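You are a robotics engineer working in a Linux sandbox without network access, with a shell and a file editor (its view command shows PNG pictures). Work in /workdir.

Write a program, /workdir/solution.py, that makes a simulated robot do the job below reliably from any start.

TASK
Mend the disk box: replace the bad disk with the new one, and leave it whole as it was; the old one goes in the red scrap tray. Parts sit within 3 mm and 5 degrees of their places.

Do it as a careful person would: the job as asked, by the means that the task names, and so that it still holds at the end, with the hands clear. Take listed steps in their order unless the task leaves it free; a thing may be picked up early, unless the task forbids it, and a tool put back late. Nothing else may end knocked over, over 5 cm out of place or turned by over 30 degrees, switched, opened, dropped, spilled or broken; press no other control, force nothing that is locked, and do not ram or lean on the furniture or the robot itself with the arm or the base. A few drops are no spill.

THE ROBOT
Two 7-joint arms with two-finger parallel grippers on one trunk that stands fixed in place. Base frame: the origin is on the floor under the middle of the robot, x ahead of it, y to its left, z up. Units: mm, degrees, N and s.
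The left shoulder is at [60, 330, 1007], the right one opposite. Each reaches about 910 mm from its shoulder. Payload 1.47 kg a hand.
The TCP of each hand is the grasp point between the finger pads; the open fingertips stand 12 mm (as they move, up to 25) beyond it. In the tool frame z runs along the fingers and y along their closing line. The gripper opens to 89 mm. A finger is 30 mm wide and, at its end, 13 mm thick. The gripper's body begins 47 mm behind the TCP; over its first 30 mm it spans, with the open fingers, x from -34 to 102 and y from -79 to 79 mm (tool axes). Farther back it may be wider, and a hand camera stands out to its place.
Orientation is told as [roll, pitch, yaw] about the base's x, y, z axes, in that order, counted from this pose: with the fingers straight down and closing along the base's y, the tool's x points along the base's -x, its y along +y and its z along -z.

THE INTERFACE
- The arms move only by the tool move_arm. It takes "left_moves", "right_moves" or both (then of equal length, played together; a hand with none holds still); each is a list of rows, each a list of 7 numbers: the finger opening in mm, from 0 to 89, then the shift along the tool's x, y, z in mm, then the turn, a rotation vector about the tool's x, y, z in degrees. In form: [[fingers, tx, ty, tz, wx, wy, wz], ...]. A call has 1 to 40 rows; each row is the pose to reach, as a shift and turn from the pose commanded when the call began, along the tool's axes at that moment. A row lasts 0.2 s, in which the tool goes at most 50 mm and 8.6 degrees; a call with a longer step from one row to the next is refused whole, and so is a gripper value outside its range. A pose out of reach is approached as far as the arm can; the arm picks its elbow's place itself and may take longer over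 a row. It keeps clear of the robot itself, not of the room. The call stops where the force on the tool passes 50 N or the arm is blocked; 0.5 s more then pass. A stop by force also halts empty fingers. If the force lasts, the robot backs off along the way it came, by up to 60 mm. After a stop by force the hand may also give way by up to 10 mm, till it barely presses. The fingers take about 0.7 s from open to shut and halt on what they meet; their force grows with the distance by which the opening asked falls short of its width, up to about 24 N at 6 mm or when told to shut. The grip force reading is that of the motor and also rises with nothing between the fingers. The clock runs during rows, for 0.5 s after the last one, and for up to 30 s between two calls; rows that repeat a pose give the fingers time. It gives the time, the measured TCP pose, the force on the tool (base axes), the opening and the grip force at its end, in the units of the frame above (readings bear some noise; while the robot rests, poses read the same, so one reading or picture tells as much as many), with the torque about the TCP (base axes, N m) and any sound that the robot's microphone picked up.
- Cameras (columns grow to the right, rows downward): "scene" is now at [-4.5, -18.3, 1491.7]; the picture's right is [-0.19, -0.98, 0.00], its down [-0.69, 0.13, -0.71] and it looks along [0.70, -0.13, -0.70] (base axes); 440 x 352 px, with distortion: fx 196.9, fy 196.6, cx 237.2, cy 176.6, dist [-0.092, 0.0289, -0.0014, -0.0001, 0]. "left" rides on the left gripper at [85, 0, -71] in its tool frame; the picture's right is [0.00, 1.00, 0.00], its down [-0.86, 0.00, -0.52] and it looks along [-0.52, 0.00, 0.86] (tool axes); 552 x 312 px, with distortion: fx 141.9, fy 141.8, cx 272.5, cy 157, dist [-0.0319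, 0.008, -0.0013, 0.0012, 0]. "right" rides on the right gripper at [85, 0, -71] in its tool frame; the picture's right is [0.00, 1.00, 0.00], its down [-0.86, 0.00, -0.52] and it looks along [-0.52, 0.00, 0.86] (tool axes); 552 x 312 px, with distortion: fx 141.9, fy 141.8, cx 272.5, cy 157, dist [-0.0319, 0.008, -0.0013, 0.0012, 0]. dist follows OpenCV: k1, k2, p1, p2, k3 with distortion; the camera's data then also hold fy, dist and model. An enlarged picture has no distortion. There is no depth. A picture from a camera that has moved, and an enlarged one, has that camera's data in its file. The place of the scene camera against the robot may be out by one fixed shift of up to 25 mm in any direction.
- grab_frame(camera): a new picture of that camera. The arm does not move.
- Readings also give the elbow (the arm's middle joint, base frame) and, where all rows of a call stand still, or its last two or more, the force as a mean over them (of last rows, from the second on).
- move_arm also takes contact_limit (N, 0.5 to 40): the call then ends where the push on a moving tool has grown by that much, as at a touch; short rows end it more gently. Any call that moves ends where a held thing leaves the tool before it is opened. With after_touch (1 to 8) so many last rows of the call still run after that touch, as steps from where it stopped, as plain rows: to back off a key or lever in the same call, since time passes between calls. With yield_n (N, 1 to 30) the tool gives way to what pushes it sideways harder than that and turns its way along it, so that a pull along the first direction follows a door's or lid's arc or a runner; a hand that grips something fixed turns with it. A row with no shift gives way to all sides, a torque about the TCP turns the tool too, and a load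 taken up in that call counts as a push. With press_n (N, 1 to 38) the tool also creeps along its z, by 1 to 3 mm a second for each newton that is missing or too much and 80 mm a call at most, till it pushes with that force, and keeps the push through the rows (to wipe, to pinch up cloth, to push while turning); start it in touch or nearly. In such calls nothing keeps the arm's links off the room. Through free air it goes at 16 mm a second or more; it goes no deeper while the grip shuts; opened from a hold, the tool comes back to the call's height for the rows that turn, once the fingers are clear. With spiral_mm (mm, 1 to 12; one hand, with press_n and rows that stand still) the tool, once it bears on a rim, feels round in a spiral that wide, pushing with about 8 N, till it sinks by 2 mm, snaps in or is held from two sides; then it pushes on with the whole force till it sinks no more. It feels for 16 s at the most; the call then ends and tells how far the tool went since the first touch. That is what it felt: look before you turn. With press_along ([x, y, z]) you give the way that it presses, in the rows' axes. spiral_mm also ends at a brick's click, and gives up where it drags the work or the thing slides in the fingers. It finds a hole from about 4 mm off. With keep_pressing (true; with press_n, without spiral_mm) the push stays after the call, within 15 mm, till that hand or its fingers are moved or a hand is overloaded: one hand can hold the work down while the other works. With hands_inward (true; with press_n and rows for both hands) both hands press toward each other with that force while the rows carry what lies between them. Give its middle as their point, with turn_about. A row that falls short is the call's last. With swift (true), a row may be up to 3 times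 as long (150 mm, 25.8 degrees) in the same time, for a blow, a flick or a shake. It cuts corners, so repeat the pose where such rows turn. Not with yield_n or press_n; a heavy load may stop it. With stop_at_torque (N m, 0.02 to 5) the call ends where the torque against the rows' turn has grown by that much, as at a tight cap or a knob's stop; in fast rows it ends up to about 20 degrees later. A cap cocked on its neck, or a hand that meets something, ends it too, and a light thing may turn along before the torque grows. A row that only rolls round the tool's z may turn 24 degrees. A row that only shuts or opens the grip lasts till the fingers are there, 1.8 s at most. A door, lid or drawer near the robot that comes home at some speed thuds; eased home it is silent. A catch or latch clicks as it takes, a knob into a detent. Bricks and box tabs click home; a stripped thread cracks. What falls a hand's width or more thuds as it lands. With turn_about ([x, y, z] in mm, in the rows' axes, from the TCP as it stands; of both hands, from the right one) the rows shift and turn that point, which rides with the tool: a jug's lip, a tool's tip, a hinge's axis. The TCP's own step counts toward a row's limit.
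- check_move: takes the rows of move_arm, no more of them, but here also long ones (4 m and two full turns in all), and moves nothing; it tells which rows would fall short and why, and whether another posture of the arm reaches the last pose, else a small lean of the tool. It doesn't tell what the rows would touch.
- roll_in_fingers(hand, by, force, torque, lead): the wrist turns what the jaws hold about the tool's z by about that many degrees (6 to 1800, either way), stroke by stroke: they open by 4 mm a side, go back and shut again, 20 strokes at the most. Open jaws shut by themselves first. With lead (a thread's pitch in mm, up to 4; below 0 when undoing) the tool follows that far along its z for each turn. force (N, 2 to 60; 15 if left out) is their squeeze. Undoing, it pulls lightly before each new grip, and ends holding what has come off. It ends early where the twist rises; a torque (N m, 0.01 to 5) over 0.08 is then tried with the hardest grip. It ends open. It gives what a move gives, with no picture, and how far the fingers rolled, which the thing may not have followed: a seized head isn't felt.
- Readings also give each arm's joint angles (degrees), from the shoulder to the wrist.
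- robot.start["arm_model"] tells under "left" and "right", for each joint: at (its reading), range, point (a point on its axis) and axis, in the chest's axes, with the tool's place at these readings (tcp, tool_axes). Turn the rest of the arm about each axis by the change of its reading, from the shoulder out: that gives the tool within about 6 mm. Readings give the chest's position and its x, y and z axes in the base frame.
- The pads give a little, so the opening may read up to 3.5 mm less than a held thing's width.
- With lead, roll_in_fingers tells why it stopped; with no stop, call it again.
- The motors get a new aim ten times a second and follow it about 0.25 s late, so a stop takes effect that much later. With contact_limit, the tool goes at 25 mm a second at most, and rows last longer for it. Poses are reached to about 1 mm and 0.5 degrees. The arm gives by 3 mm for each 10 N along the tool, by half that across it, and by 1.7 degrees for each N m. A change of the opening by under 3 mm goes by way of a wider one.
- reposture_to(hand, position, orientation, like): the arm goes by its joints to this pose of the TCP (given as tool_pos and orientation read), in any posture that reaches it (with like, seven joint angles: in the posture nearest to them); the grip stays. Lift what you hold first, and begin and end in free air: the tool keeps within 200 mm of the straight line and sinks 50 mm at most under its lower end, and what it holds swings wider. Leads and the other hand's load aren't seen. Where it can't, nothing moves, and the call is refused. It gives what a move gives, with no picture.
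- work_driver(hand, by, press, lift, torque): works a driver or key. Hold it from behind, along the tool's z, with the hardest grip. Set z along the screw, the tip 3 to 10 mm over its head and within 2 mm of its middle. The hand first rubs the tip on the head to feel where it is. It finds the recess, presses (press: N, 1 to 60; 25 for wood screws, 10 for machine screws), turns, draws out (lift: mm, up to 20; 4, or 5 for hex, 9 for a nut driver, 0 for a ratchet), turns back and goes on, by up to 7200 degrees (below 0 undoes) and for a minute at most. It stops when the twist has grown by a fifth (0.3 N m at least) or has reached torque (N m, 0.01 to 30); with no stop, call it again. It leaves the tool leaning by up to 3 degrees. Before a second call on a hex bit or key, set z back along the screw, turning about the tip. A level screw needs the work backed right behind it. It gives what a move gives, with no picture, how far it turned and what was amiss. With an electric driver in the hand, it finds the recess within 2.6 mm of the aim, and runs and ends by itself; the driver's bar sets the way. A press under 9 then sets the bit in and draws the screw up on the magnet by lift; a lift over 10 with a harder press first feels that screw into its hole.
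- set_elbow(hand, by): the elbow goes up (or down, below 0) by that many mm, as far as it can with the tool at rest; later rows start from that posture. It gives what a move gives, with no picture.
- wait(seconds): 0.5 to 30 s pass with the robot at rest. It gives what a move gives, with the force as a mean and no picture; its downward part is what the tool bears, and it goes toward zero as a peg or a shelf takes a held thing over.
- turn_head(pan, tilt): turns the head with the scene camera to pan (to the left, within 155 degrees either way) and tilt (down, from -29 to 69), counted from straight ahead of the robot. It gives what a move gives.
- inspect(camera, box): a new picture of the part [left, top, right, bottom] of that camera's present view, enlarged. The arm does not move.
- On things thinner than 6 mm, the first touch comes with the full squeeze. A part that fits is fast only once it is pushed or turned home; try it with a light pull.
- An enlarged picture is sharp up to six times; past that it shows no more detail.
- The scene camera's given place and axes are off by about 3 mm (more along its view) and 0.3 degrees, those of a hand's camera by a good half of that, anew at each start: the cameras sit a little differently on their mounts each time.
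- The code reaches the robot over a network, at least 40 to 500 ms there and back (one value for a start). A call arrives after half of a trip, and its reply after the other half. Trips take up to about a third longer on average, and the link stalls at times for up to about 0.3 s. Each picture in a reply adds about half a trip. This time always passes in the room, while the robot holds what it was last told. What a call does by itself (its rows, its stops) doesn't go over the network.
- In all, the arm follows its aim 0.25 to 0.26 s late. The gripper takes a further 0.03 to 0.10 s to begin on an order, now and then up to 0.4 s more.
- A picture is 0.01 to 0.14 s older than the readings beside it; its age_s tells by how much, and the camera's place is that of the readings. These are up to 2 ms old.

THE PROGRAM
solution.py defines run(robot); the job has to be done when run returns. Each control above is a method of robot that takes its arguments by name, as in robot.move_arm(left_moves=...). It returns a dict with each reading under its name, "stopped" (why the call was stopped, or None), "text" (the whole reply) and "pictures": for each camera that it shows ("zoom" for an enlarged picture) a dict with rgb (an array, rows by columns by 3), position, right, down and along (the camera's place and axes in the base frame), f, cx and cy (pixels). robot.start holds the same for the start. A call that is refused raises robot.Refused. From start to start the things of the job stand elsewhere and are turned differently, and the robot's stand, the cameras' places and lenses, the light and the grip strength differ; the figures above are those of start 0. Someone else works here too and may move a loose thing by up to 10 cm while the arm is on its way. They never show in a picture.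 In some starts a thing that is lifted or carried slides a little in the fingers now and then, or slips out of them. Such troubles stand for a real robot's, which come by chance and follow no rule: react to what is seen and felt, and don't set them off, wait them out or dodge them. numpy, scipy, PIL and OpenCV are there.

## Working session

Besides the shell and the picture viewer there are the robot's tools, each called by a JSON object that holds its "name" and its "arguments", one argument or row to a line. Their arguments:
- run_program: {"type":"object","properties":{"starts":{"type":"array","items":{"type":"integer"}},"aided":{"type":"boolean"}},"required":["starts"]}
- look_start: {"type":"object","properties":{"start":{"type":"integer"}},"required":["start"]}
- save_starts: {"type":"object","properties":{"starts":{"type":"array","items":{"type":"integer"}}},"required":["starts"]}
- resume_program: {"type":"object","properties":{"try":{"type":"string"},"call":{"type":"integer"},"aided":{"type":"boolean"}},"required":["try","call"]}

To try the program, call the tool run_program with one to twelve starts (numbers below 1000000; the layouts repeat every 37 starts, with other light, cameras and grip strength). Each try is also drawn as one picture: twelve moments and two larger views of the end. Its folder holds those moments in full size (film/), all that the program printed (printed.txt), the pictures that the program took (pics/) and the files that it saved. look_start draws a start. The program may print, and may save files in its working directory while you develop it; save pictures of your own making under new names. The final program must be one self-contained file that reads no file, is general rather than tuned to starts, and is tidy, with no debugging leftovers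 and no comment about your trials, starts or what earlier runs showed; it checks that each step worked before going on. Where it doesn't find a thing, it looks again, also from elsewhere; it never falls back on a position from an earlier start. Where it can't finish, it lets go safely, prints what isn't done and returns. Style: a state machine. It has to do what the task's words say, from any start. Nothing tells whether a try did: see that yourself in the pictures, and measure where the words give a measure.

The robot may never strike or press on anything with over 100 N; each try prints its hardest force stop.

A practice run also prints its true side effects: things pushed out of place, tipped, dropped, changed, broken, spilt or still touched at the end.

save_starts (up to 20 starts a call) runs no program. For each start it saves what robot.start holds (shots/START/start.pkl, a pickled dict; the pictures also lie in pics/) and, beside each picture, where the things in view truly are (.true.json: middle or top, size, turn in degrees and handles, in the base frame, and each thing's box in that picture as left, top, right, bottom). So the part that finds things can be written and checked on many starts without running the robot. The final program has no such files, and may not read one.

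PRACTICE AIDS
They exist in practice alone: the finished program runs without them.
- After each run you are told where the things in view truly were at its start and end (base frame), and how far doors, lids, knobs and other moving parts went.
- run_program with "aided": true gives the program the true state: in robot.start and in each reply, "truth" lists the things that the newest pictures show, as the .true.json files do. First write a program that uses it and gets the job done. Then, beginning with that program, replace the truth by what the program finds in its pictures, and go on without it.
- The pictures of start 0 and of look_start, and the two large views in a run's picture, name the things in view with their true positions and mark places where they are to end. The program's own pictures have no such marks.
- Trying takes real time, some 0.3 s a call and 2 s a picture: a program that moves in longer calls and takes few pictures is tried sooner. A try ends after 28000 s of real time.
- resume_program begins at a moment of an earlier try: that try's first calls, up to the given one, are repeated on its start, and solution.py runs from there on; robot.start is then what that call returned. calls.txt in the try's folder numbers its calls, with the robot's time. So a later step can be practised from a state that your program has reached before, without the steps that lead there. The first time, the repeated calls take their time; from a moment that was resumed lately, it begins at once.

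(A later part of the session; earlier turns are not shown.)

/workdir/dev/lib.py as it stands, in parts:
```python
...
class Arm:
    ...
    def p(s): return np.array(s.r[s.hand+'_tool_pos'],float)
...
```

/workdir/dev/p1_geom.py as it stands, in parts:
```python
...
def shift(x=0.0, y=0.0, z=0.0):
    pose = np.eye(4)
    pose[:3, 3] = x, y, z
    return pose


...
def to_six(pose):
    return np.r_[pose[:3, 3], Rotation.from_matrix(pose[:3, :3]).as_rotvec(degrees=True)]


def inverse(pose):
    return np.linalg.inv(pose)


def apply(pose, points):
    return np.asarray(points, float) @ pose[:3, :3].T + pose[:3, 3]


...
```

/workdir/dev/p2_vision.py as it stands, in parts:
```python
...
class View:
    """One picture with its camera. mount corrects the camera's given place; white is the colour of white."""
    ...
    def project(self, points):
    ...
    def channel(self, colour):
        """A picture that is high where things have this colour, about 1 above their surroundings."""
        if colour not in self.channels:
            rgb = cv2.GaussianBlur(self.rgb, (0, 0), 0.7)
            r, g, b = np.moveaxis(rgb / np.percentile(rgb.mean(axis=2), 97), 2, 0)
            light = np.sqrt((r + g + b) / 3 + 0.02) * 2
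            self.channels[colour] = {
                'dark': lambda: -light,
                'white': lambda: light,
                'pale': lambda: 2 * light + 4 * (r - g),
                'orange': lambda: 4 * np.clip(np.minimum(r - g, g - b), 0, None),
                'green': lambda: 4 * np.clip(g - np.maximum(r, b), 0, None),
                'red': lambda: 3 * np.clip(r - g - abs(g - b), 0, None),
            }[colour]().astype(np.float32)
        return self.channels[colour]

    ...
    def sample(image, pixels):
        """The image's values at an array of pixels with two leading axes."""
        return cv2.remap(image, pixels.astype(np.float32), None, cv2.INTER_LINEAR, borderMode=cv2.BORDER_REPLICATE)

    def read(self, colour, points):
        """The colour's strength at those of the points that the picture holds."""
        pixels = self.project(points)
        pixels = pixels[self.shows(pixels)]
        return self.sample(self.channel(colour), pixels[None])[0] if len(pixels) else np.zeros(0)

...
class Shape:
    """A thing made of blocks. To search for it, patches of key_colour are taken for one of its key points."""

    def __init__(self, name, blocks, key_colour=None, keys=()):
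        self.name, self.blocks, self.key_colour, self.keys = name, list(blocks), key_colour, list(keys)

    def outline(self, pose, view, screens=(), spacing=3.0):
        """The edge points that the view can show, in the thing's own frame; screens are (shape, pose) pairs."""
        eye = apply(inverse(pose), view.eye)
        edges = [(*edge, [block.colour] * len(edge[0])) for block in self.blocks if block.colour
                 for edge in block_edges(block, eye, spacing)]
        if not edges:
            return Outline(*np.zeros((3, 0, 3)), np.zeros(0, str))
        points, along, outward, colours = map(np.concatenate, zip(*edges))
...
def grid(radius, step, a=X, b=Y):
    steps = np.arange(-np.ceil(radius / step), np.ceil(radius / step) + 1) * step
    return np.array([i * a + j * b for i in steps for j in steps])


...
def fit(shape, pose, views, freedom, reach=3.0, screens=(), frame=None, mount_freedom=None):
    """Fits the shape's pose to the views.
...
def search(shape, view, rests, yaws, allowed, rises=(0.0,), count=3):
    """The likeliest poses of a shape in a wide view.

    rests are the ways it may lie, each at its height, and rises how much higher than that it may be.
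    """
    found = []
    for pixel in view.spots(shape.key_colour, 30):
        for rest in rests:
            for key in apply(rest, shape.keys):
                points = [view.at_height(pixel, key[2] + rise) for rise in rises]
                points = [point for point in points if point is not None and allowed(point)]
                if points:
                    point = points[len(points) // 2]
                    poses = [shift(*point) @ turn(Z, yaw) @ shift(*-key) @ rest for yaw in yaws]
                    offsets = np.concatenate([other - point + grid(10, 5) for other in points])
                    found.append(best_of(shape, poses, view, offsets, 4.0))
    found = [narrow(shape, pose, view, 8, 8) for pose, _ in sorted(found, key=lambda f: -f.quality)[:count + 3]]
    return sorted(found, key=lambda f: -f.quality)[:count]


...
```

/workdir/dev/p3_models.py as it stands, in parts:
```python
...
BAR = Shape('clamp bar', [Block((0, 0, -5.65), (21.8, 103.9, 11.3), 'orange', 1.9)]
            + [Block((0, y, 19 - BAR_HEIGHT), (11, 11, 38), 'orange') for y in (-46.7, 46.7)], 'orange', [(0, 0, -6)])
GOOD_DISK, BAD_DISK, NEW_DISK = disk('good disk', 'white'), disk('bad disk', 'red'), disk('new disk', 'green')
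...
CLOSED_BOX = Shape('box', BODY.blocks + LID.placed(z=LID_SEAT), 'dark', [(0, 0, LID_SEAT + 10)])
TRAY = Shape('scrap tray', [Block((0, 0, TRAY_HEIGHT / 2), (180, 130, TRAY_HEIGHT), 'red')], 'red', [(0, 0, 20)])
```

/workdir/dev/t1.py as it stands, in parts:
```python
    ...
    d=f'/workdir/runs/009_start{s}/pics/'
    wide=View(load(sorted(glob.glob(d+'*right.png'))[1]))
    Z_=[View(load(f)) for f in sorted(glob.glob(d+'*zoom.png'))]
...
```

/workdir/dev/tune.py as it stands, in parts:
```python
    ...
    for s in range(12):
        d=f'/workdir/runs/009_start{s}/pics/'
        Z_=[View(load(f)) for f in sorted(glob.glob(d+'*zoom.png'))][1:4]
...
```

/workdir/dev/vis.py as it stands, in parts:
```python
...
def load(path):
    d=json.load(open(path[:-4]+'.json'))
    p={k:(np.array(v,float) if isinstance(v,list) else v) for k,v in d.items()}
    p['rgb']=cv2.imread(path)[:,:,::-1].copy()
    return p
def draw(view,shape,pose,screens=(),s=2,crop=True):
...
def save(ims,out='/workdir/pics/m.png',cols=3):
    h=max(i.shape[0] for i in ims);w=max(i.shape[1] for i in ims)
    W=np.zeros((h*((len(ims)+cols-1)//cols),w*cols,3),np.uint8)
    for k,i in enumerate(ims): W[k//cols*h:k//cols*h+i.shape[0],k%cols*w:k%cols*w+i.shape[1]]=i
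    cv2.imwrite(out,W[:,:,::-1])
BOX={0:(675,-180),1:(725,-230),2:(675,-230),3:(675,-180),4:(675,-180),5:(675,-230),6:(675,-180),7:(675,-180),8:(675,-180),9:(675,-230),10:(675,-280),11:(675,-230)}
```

View /workdir/pics/m.png

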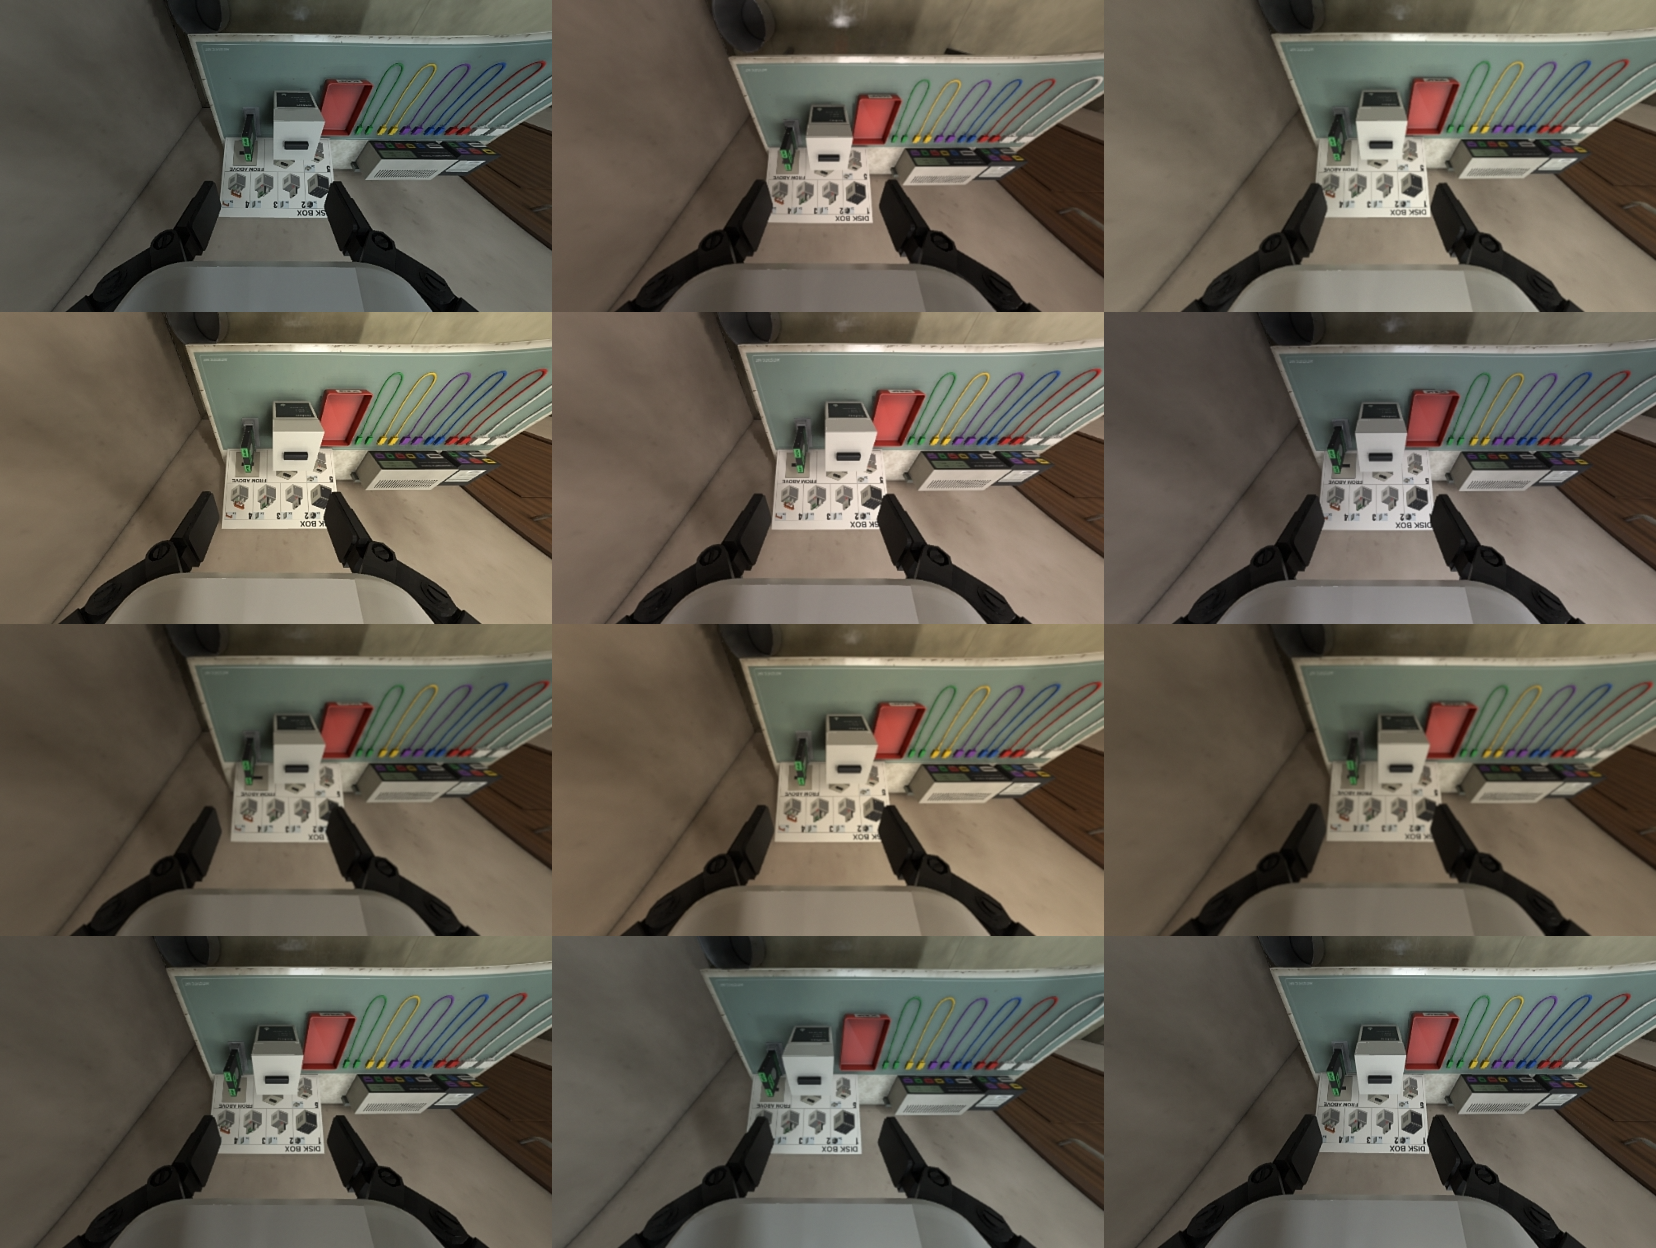

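```bash
cd /workdir/dev; python3 - <<'E'
import re
s=open('p2_vision.py').read()
s=s.replace("""                'red': lambda: 3 * np.clip(r - g - abs(g - b), 0, None),""","""                'red': lambda: 2 * np.clip(r - g - abs(g - b), 0, None) / (r + 0.15),""")
s=s.replace("""    \"\"\"A thing made of blocks. To search for it, patches of key_colour are taken for one of its key points.\"\"\"

    def __init__(self, name, blocks, key_colour=None, keys=()):
        self.name, self.blocks, self.key_colour, self.keys = name, list(blocks), key_colour, list(keys)
""","""    \"\"\"A thing made of blocks. In a search, patches of key_colour are taken to lie within spread of a key point.\"\"\"

    def __init__(self, name, blocks, key_colour=None, keys=(), spread=10.0):
        self.name, self.blocks = name, list(blocks)
        self.key_colour, self.keys, self.spread = key_colour, list(keys), spread
""")
s=s.replace("other - point + grid(10, 5)","other - point + grid(shape.spread, 4 + shape.spread / 10)")
open('p2_vision.py','w').write(s)
s=open('p3_models.py').read()
s=s.replace("""'red')], 'red', [(0, 0, 20)])""","""'red')], 'red', [(0, 0, 20)], 70)""")
s=s.replace("""'orange', [(0, 0, -6)])""","""'orange', [(0, 0, -6)], 35)""")
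open('p3_models.py','w').write(s)
E
cat > t2.py <<'E'
from vis import *
ims=[]
for s in range(12):
    d=f'/workdir/runs/009_start{s}/pics/'
    wide=View(load(sorted(glob.glob(d+'*right.png'))[1]))
    T=shift(*BOX[s],740)
    e=lambda p:to_six(inverse(T)@p)[[0,1,2,5]]
    px=wide.project(apply(T,[(x,y,178) for x in (-40,40) for y in (-40,0,40)])).round().astype(int)
    w=np.median(wide.rgb[px[:,1],px[:,0]],axis=0); w/=w.mean()
    wide=View(load(sorted(glob.glob(d+'*right.png'))[1]),white=w)
    t=time.time()
    sc=[(CLOSED_BOX,T)]
    c=search(TRAY,wide,[shift(z=740)],range(-90,90,15),lambda p:np.linalg.norm(p[:2]-T[:2,3])<400)
    fs=[fit(TRAY,x.pose,[wide],[10,10,0,0,0,5],8,sc) for x in c]
    print(s,w,'   tray',np.array([x.quality for x in c]),[(e(f.pose),round(f.quality,2)) for f in fs],round(time.time()-t,1))
    if s<6: ims.append(draw(wide,TRAY,fs[0].pose,sc,s=4)[200:700,1100:1600])
    else: ims.append(cv2.resize(np.repeat(np.clip(wide.channel('red')*200,0,255).astype(np.uint8)[...,None],3,2),None,fx=4,fy=4)[200:700,1100:1600])
save(ims,cols=4)
E
python3 t2.py | sed 's/array//g; s/np.float64//g'
```

```text
0 [0.96 1.03 1.01]    tray [0.35 0.35 0.35] [(([ -6.68, 154.9 ,   0.  ,  -0.8 ]), (0.49)), (([ -6.68, 154.9 ,   0.  ,  -0.81]), (0.49)), (([ -6.71, 154.88,   0.  ,  -0.8 ]), (0.49))] 1.4
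1 [1.06 1.   0.94]    tray [0.39 0.39 0.38] [(([ -9.31, 156.79,   0.  ,  -0.06]), (0.47)), (([ -9.3 , 156.81,   0.  ,  -0.04]), (0.46)), (([ -9.22, 156.86,   0.  ,   0.04]), (0.46))] 1.4
2 [1.02 1.02 0.95]    tray [0.36 0.36 0.36] [(([ -7.32, 154.95,   0.  ,  -0.3 ]), (0.42)), (([ -7.35, 154.97,   0.  ,  -0.29]), (0.42)), (([ -7.33, 154.99,   0.  ,  -0.3 ]), (0.42))] 1.5
3 [1.06 1.03 0.91]    tray [0.33 0.32 0.32] [(([ -9.69, 153.11,   0.  ,  -0.27]), (0.5)), (([ -9.66, 153.14,   0.  ,  -0.26]), (0.49)), (([ -9.69, 153.12,   0.  ,  -0.27]), (0.5))] 1.2
4 [1.06 1.   0.94]    tray [0.35 0.34 0.34] [(([ -7.39, 154.32,   0.  ,  -0.12]), (0.49)), (([ -7.37, 154.32,   0.  ,  -0.1 ]), (0.49)), (([ -7.41, 154.31,   0.  ,  -0.12]), (0.49))] 1.5
5 [1.01 1.   0.99]    tray [0.44 0.43 0.43] [(([ -7.73, 155.46,   0.  ,  -0.32]), (0.56)), (([ -7.74, 155.48,   0.  ,  -0.31]), (0.56)), (([ -7.76, 155.47,   0.  ,  -0.32]), (0.56))] 1.3
6 [1.05 1.03 0.92]    tray [0.34 0.33 0.33] [(([ -6.22, 156.34,   0.  ,   0.39]), (0.47)), (([ -6.22, 156.37,   0.  ,   0.39]), (0.47)), (([ -6.21, 156.38,   0.  ,   0.4 ]), (0.47))] 1.1
7 [1.09 1.02 0.89]    tray [0.31 0.31 0.31] [(([ -7.48, 154.07,   0.  ,  -0.54]), (0.56)), (([ -7.47, 154.05,   0.  ,  -0.58]), (0.56)), (([ -7.52, 154.01,   0.  ,  -0.58]), (0.55))] 1.1
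8 [1.07 1.02 0.9 ]    tray [0.3 0.3 0.3] [(([ -6.56, 154.52,   0.  ,   0.21]), (0.47)), (([ -6.6 , 154.55,   0.  ,   0.24]), (0.47)), (([ -6.59, 154.55,   0.  ,   0.27]), (0.47))] 1.1
9 [1.02 1.02 0.96]    tray [0.4  0.38 0.38] [(([-10.93, 155.9 ,   0.  ,  -0.42]), (0.42)), (([-11.08, 155.88,   0.  ,  -0.55]), (0.43)), (([-10.91, 155.9 ,   0.  ,  -0.42]), (0.43))] 1.2
10 [0.98 1.02 0.99]    tray [0.45 0.45 0.45] [(([ -6.78, 157.33,   0.  ,   0.79]), (0.6)), (([ -6.74, 157.34,   0.  ,   0.77]), (0.6)), (([ -6.77, 157.33,   0.  ,   0.82]), (0.59))] 1.2
11 [0.99 1.02 0.99]    tray [0.4 0.4 0.4] [(([ -9.2 , 152.43,   0.  ,  -0.55]), (0.44)), (([ -9.21, 152.43,   0.  ,  -0.58]), (0.44)), (([ -9.19, 152.42,   0.  ,  -0.59]), (0.43))] 1.4
```

View /workdir/pics/m.png

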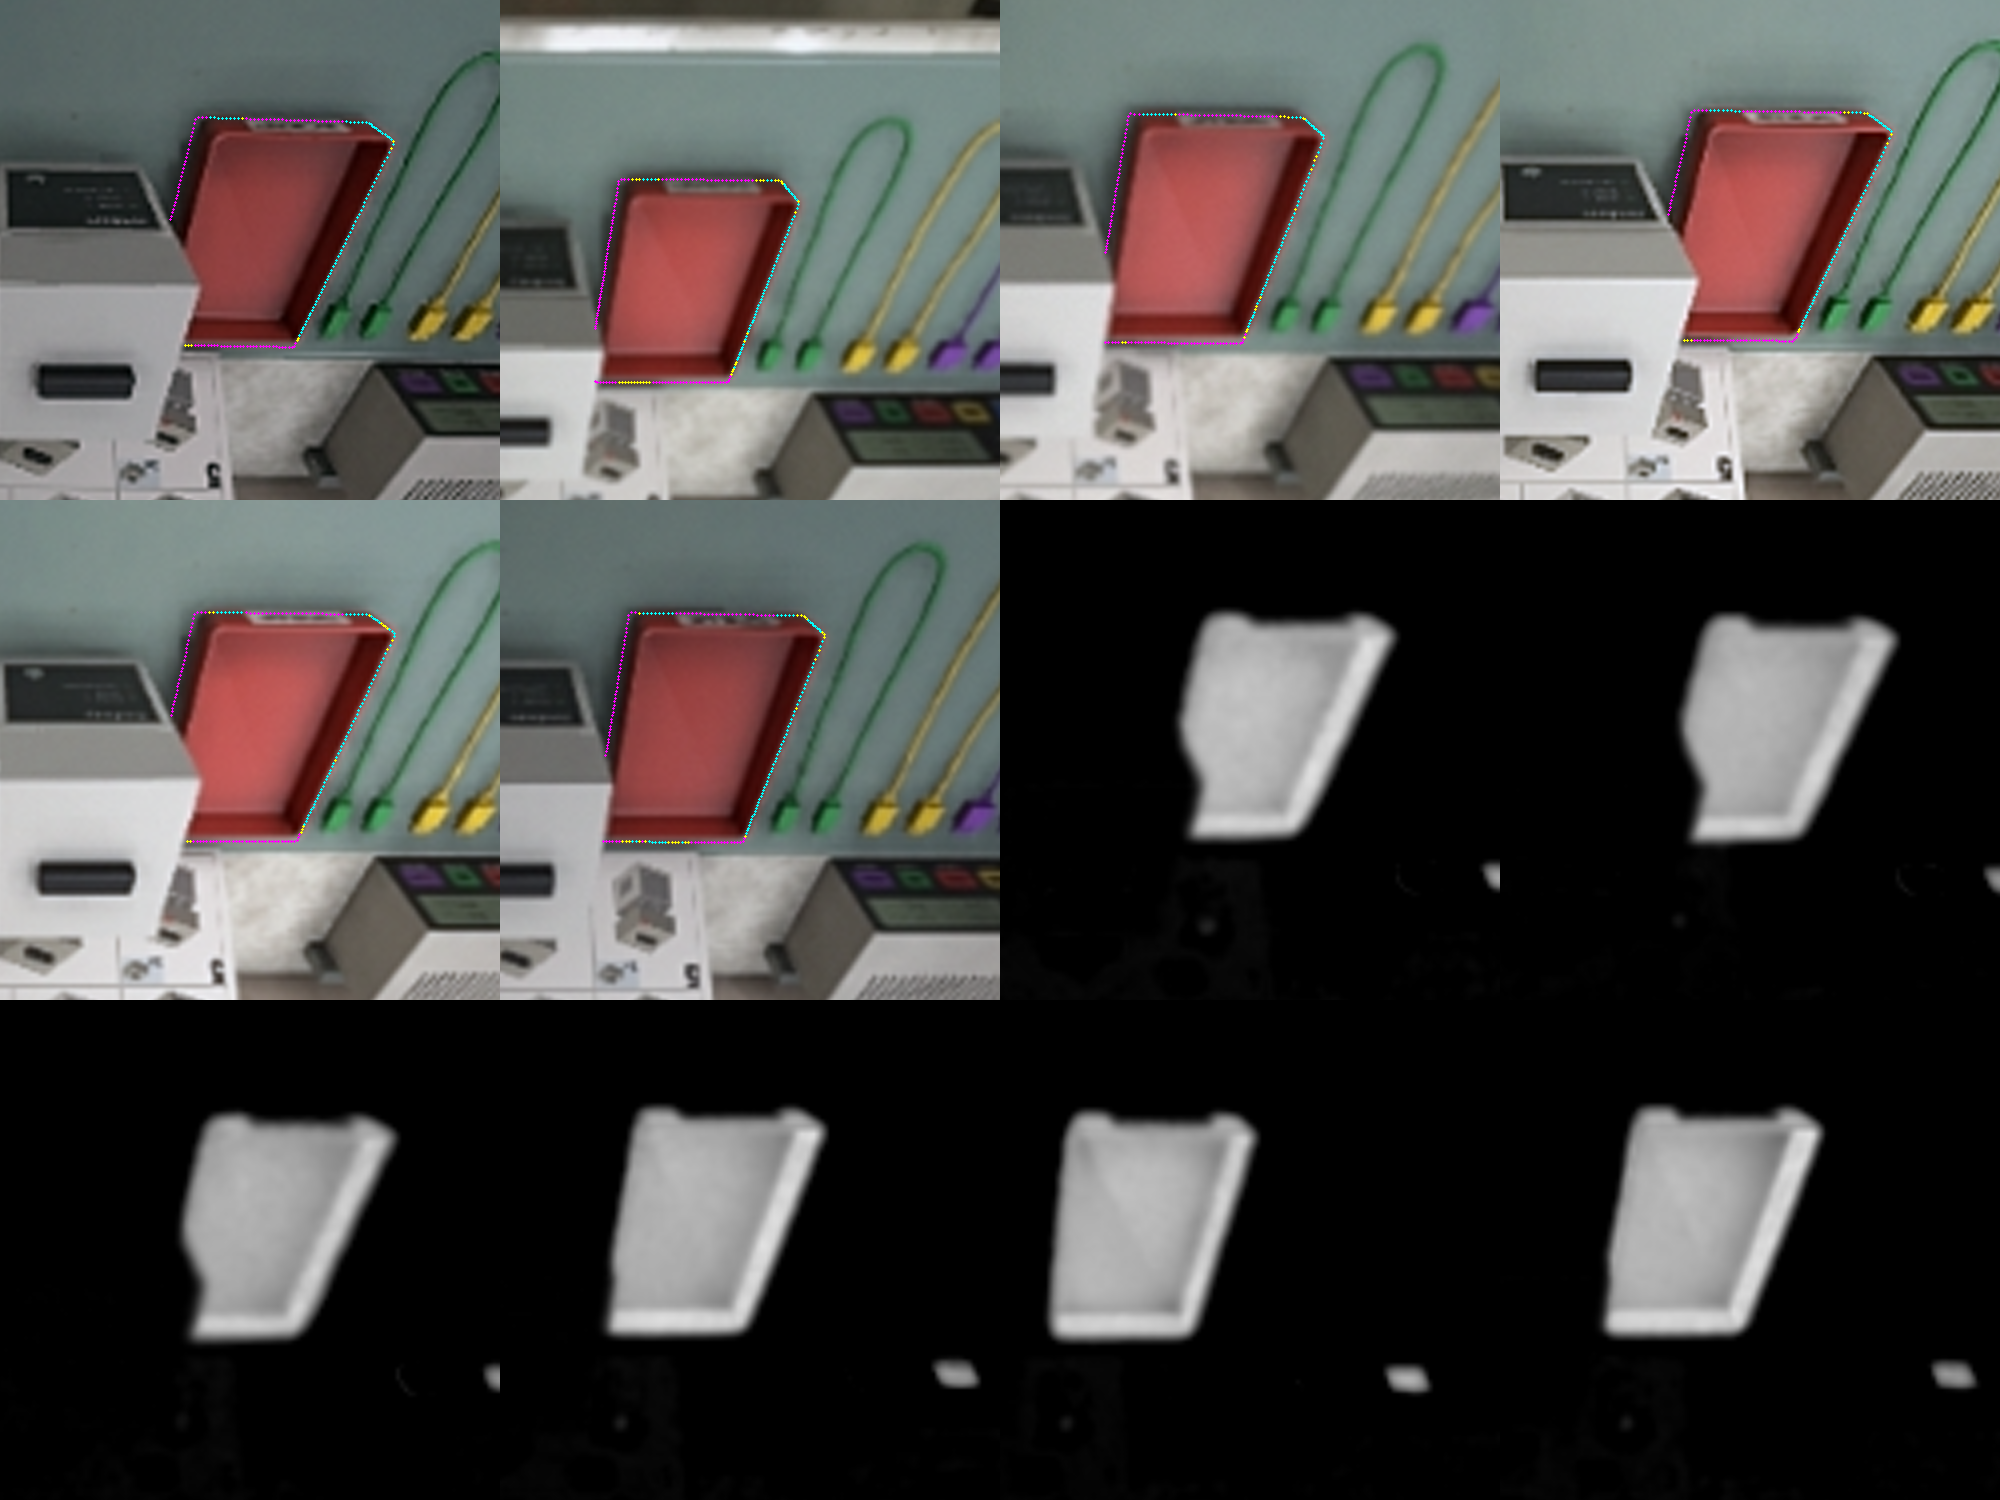

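```bash
cd /workdir/dev; python3 - <<'E'
s=open('p2_vision.py').read()
s=s.replace("""2 * np.clip(r - g - abs(g - b), 0, None) / (r + 0.15),""","""np.clip(2 * (r - g - abs(g - b)) / (r + 0.15), -0.5, None),
                'mat': lambda: (g - r - abs(g - b)) / (g + 0.1),""")
open('p2_vision.py','w').write(s)
E
python3 t2.py | sed 's/array//g; s/np.float64//g' | cut -c1-110
cat > t3.py <<'E'
from vis import *
ims=[]
for s in range(12):
    d=f'/workdir/runs/009_start{s}/pics/'
    wide=View(load(sorted(glob.glob(d+'*right.png'))[1]))
    T=shift(*BOX[s],740)
    px=wide.project(apply(T,[(x,y,178) for x in (-40,40) for y in (-40,0,40)])).round().astype(int)
    w=np.median(wide.rgb[px[:,1],px[:,0]],axis=0); w/=w.mean()
    wide=View(load(sorted(glob.glob(d+'*right.png'))[1]),white=w)
    steps=np.arange(-300,301,5.)
    pts=np.stack(np.meshgrid(steps,steps,[0],indexing='ij'),-1)[:,:,0]
    pix=wide.project(apply(T,pts))
    m=wide.sample(wide.channel('mat'),pix)
    rgb=wide.sample(wide.rgb,pix)
    print(s,np.percentile(m[28:42,20:60],[1,10,50,90]).round(3), m[10:14,20:60].max().round(3))
    a=np.concatenate([rgb,np.repeat(np.clip(m*800+100,0,255)[...,None],3,2),np.repeat((m>0.04)[...,None]*255,3,2)],1)
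    ims.append(cv2.resize(np.clip(a,0,255).astype(np.uint8),None,fx=1.6,fy=1.6,interpolation=0))
save(ims,cols=3)
E
python3 t3.py
```

```text
0 [0.96 1.03 1.01]    tray [0.42 0.42 0.42] [(([ -7.37, 155.35,   0.  ,  -0.64]), (0.53)), (([ -7.31, 155.33, 
1 [1.06 1.   0.94]    tray [0.47 0.46 0.46] [(([-10.02, 157.26,   0.  ,   0.18]), (0.46)), (([-10.16, 157.24, 
2 [1.02 1.02 0.95]    tray [0.45 0.45 0.44] [(([ -8.12, 155.2 ,   0.  ,  -0.36]), (0.49)), (([ -8.08, 155.27, 
3 [1.06 1.03 0.91]    tray [0.41 0.4  0.4 ] [(([-10.3 , 153.8 ,   0.  ,  -0.09]), (0.49)), (([-10.34, 153.76, 
4 [1.06 1.   0.94]    tray [0.41 0.41 0.41] [(([ -8.24, 154.84,   0.  ,   0.01]), (0.58)), (([ -8.3 , 154.88, 
5 [1.01 1.   0.99]    tray [0.49 0.49 0.49] [(([ -8.47, 155.79,   0.  ,  -0.59]), (0.6)), (([ -8.29, 155.79,  
6 [1.05 1.03 0.92]    tray [0.4 0.4 0.4] [(([ -6.82, 156.73,   0.  ,   0.65]), (0.53)), (([ -6.81, 156.78,   0
7 [1.09 1.02 0.89]    tray [0.39 0.39 0.39] [(([ -8.11, 154.43,   0.  ,  -0.38]), (0.54)), (([ -8.09, 154.4 , 
8 [1.07 1.02 0.9 ]    tray [0.38 0.38 0.38] [(([ -5.41, 161.61,   0.  ,  -0.78]), (0.41)), (([ -7.56, 154.73, 
9 [1.02 1.02 0.96]    tray [0.49 0.48 0.48] [(([-11.98, 156.19,   0.  ,  -0.6 ]), (0.46)), (([-12.02, 156.2 , 
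10 [0.98 1.02 0.99]    tray [0.51 0.51 0.51] [(([ -8.  , 157.25,   0.  ,   0.25]), (0.62)), (([ -8.04, 157.22,
11 [0.99 1.02 0.99]    tray [0.5  0.5  0.49] [(([-10.31, 152.8 ,   0.  ,  -0.4 ]), (0.5)), (([-10.35, 152.78, 
0 [0.1  0.11 0.12 0.12] 0.02
1 [0.09 0.09 0.1  0.11] 0.001
2 [0.08 0.09 0.1  0.1 ] 0.017
3 [0.07 0.08 0.09 0.1 ] -0.03
4 [0.08 0.08 0.09 0.1 ] -0.018
5 [0.09 0.1  0.11 0.12] 0.009
6 [0.07 0.08 0.09 0.1 ] -0.043
7 [0.07 0.07 0.09 0.09] -0.03
8 [0.07 0.08 0.09 0.09] -0.057
9 [0.08 0.09 0.1  0.11] 0.023
10 [0.09 0.1  0.11 0.11] 0.042
11 [0.09 0.1  0.11 0.11] 0.016
```

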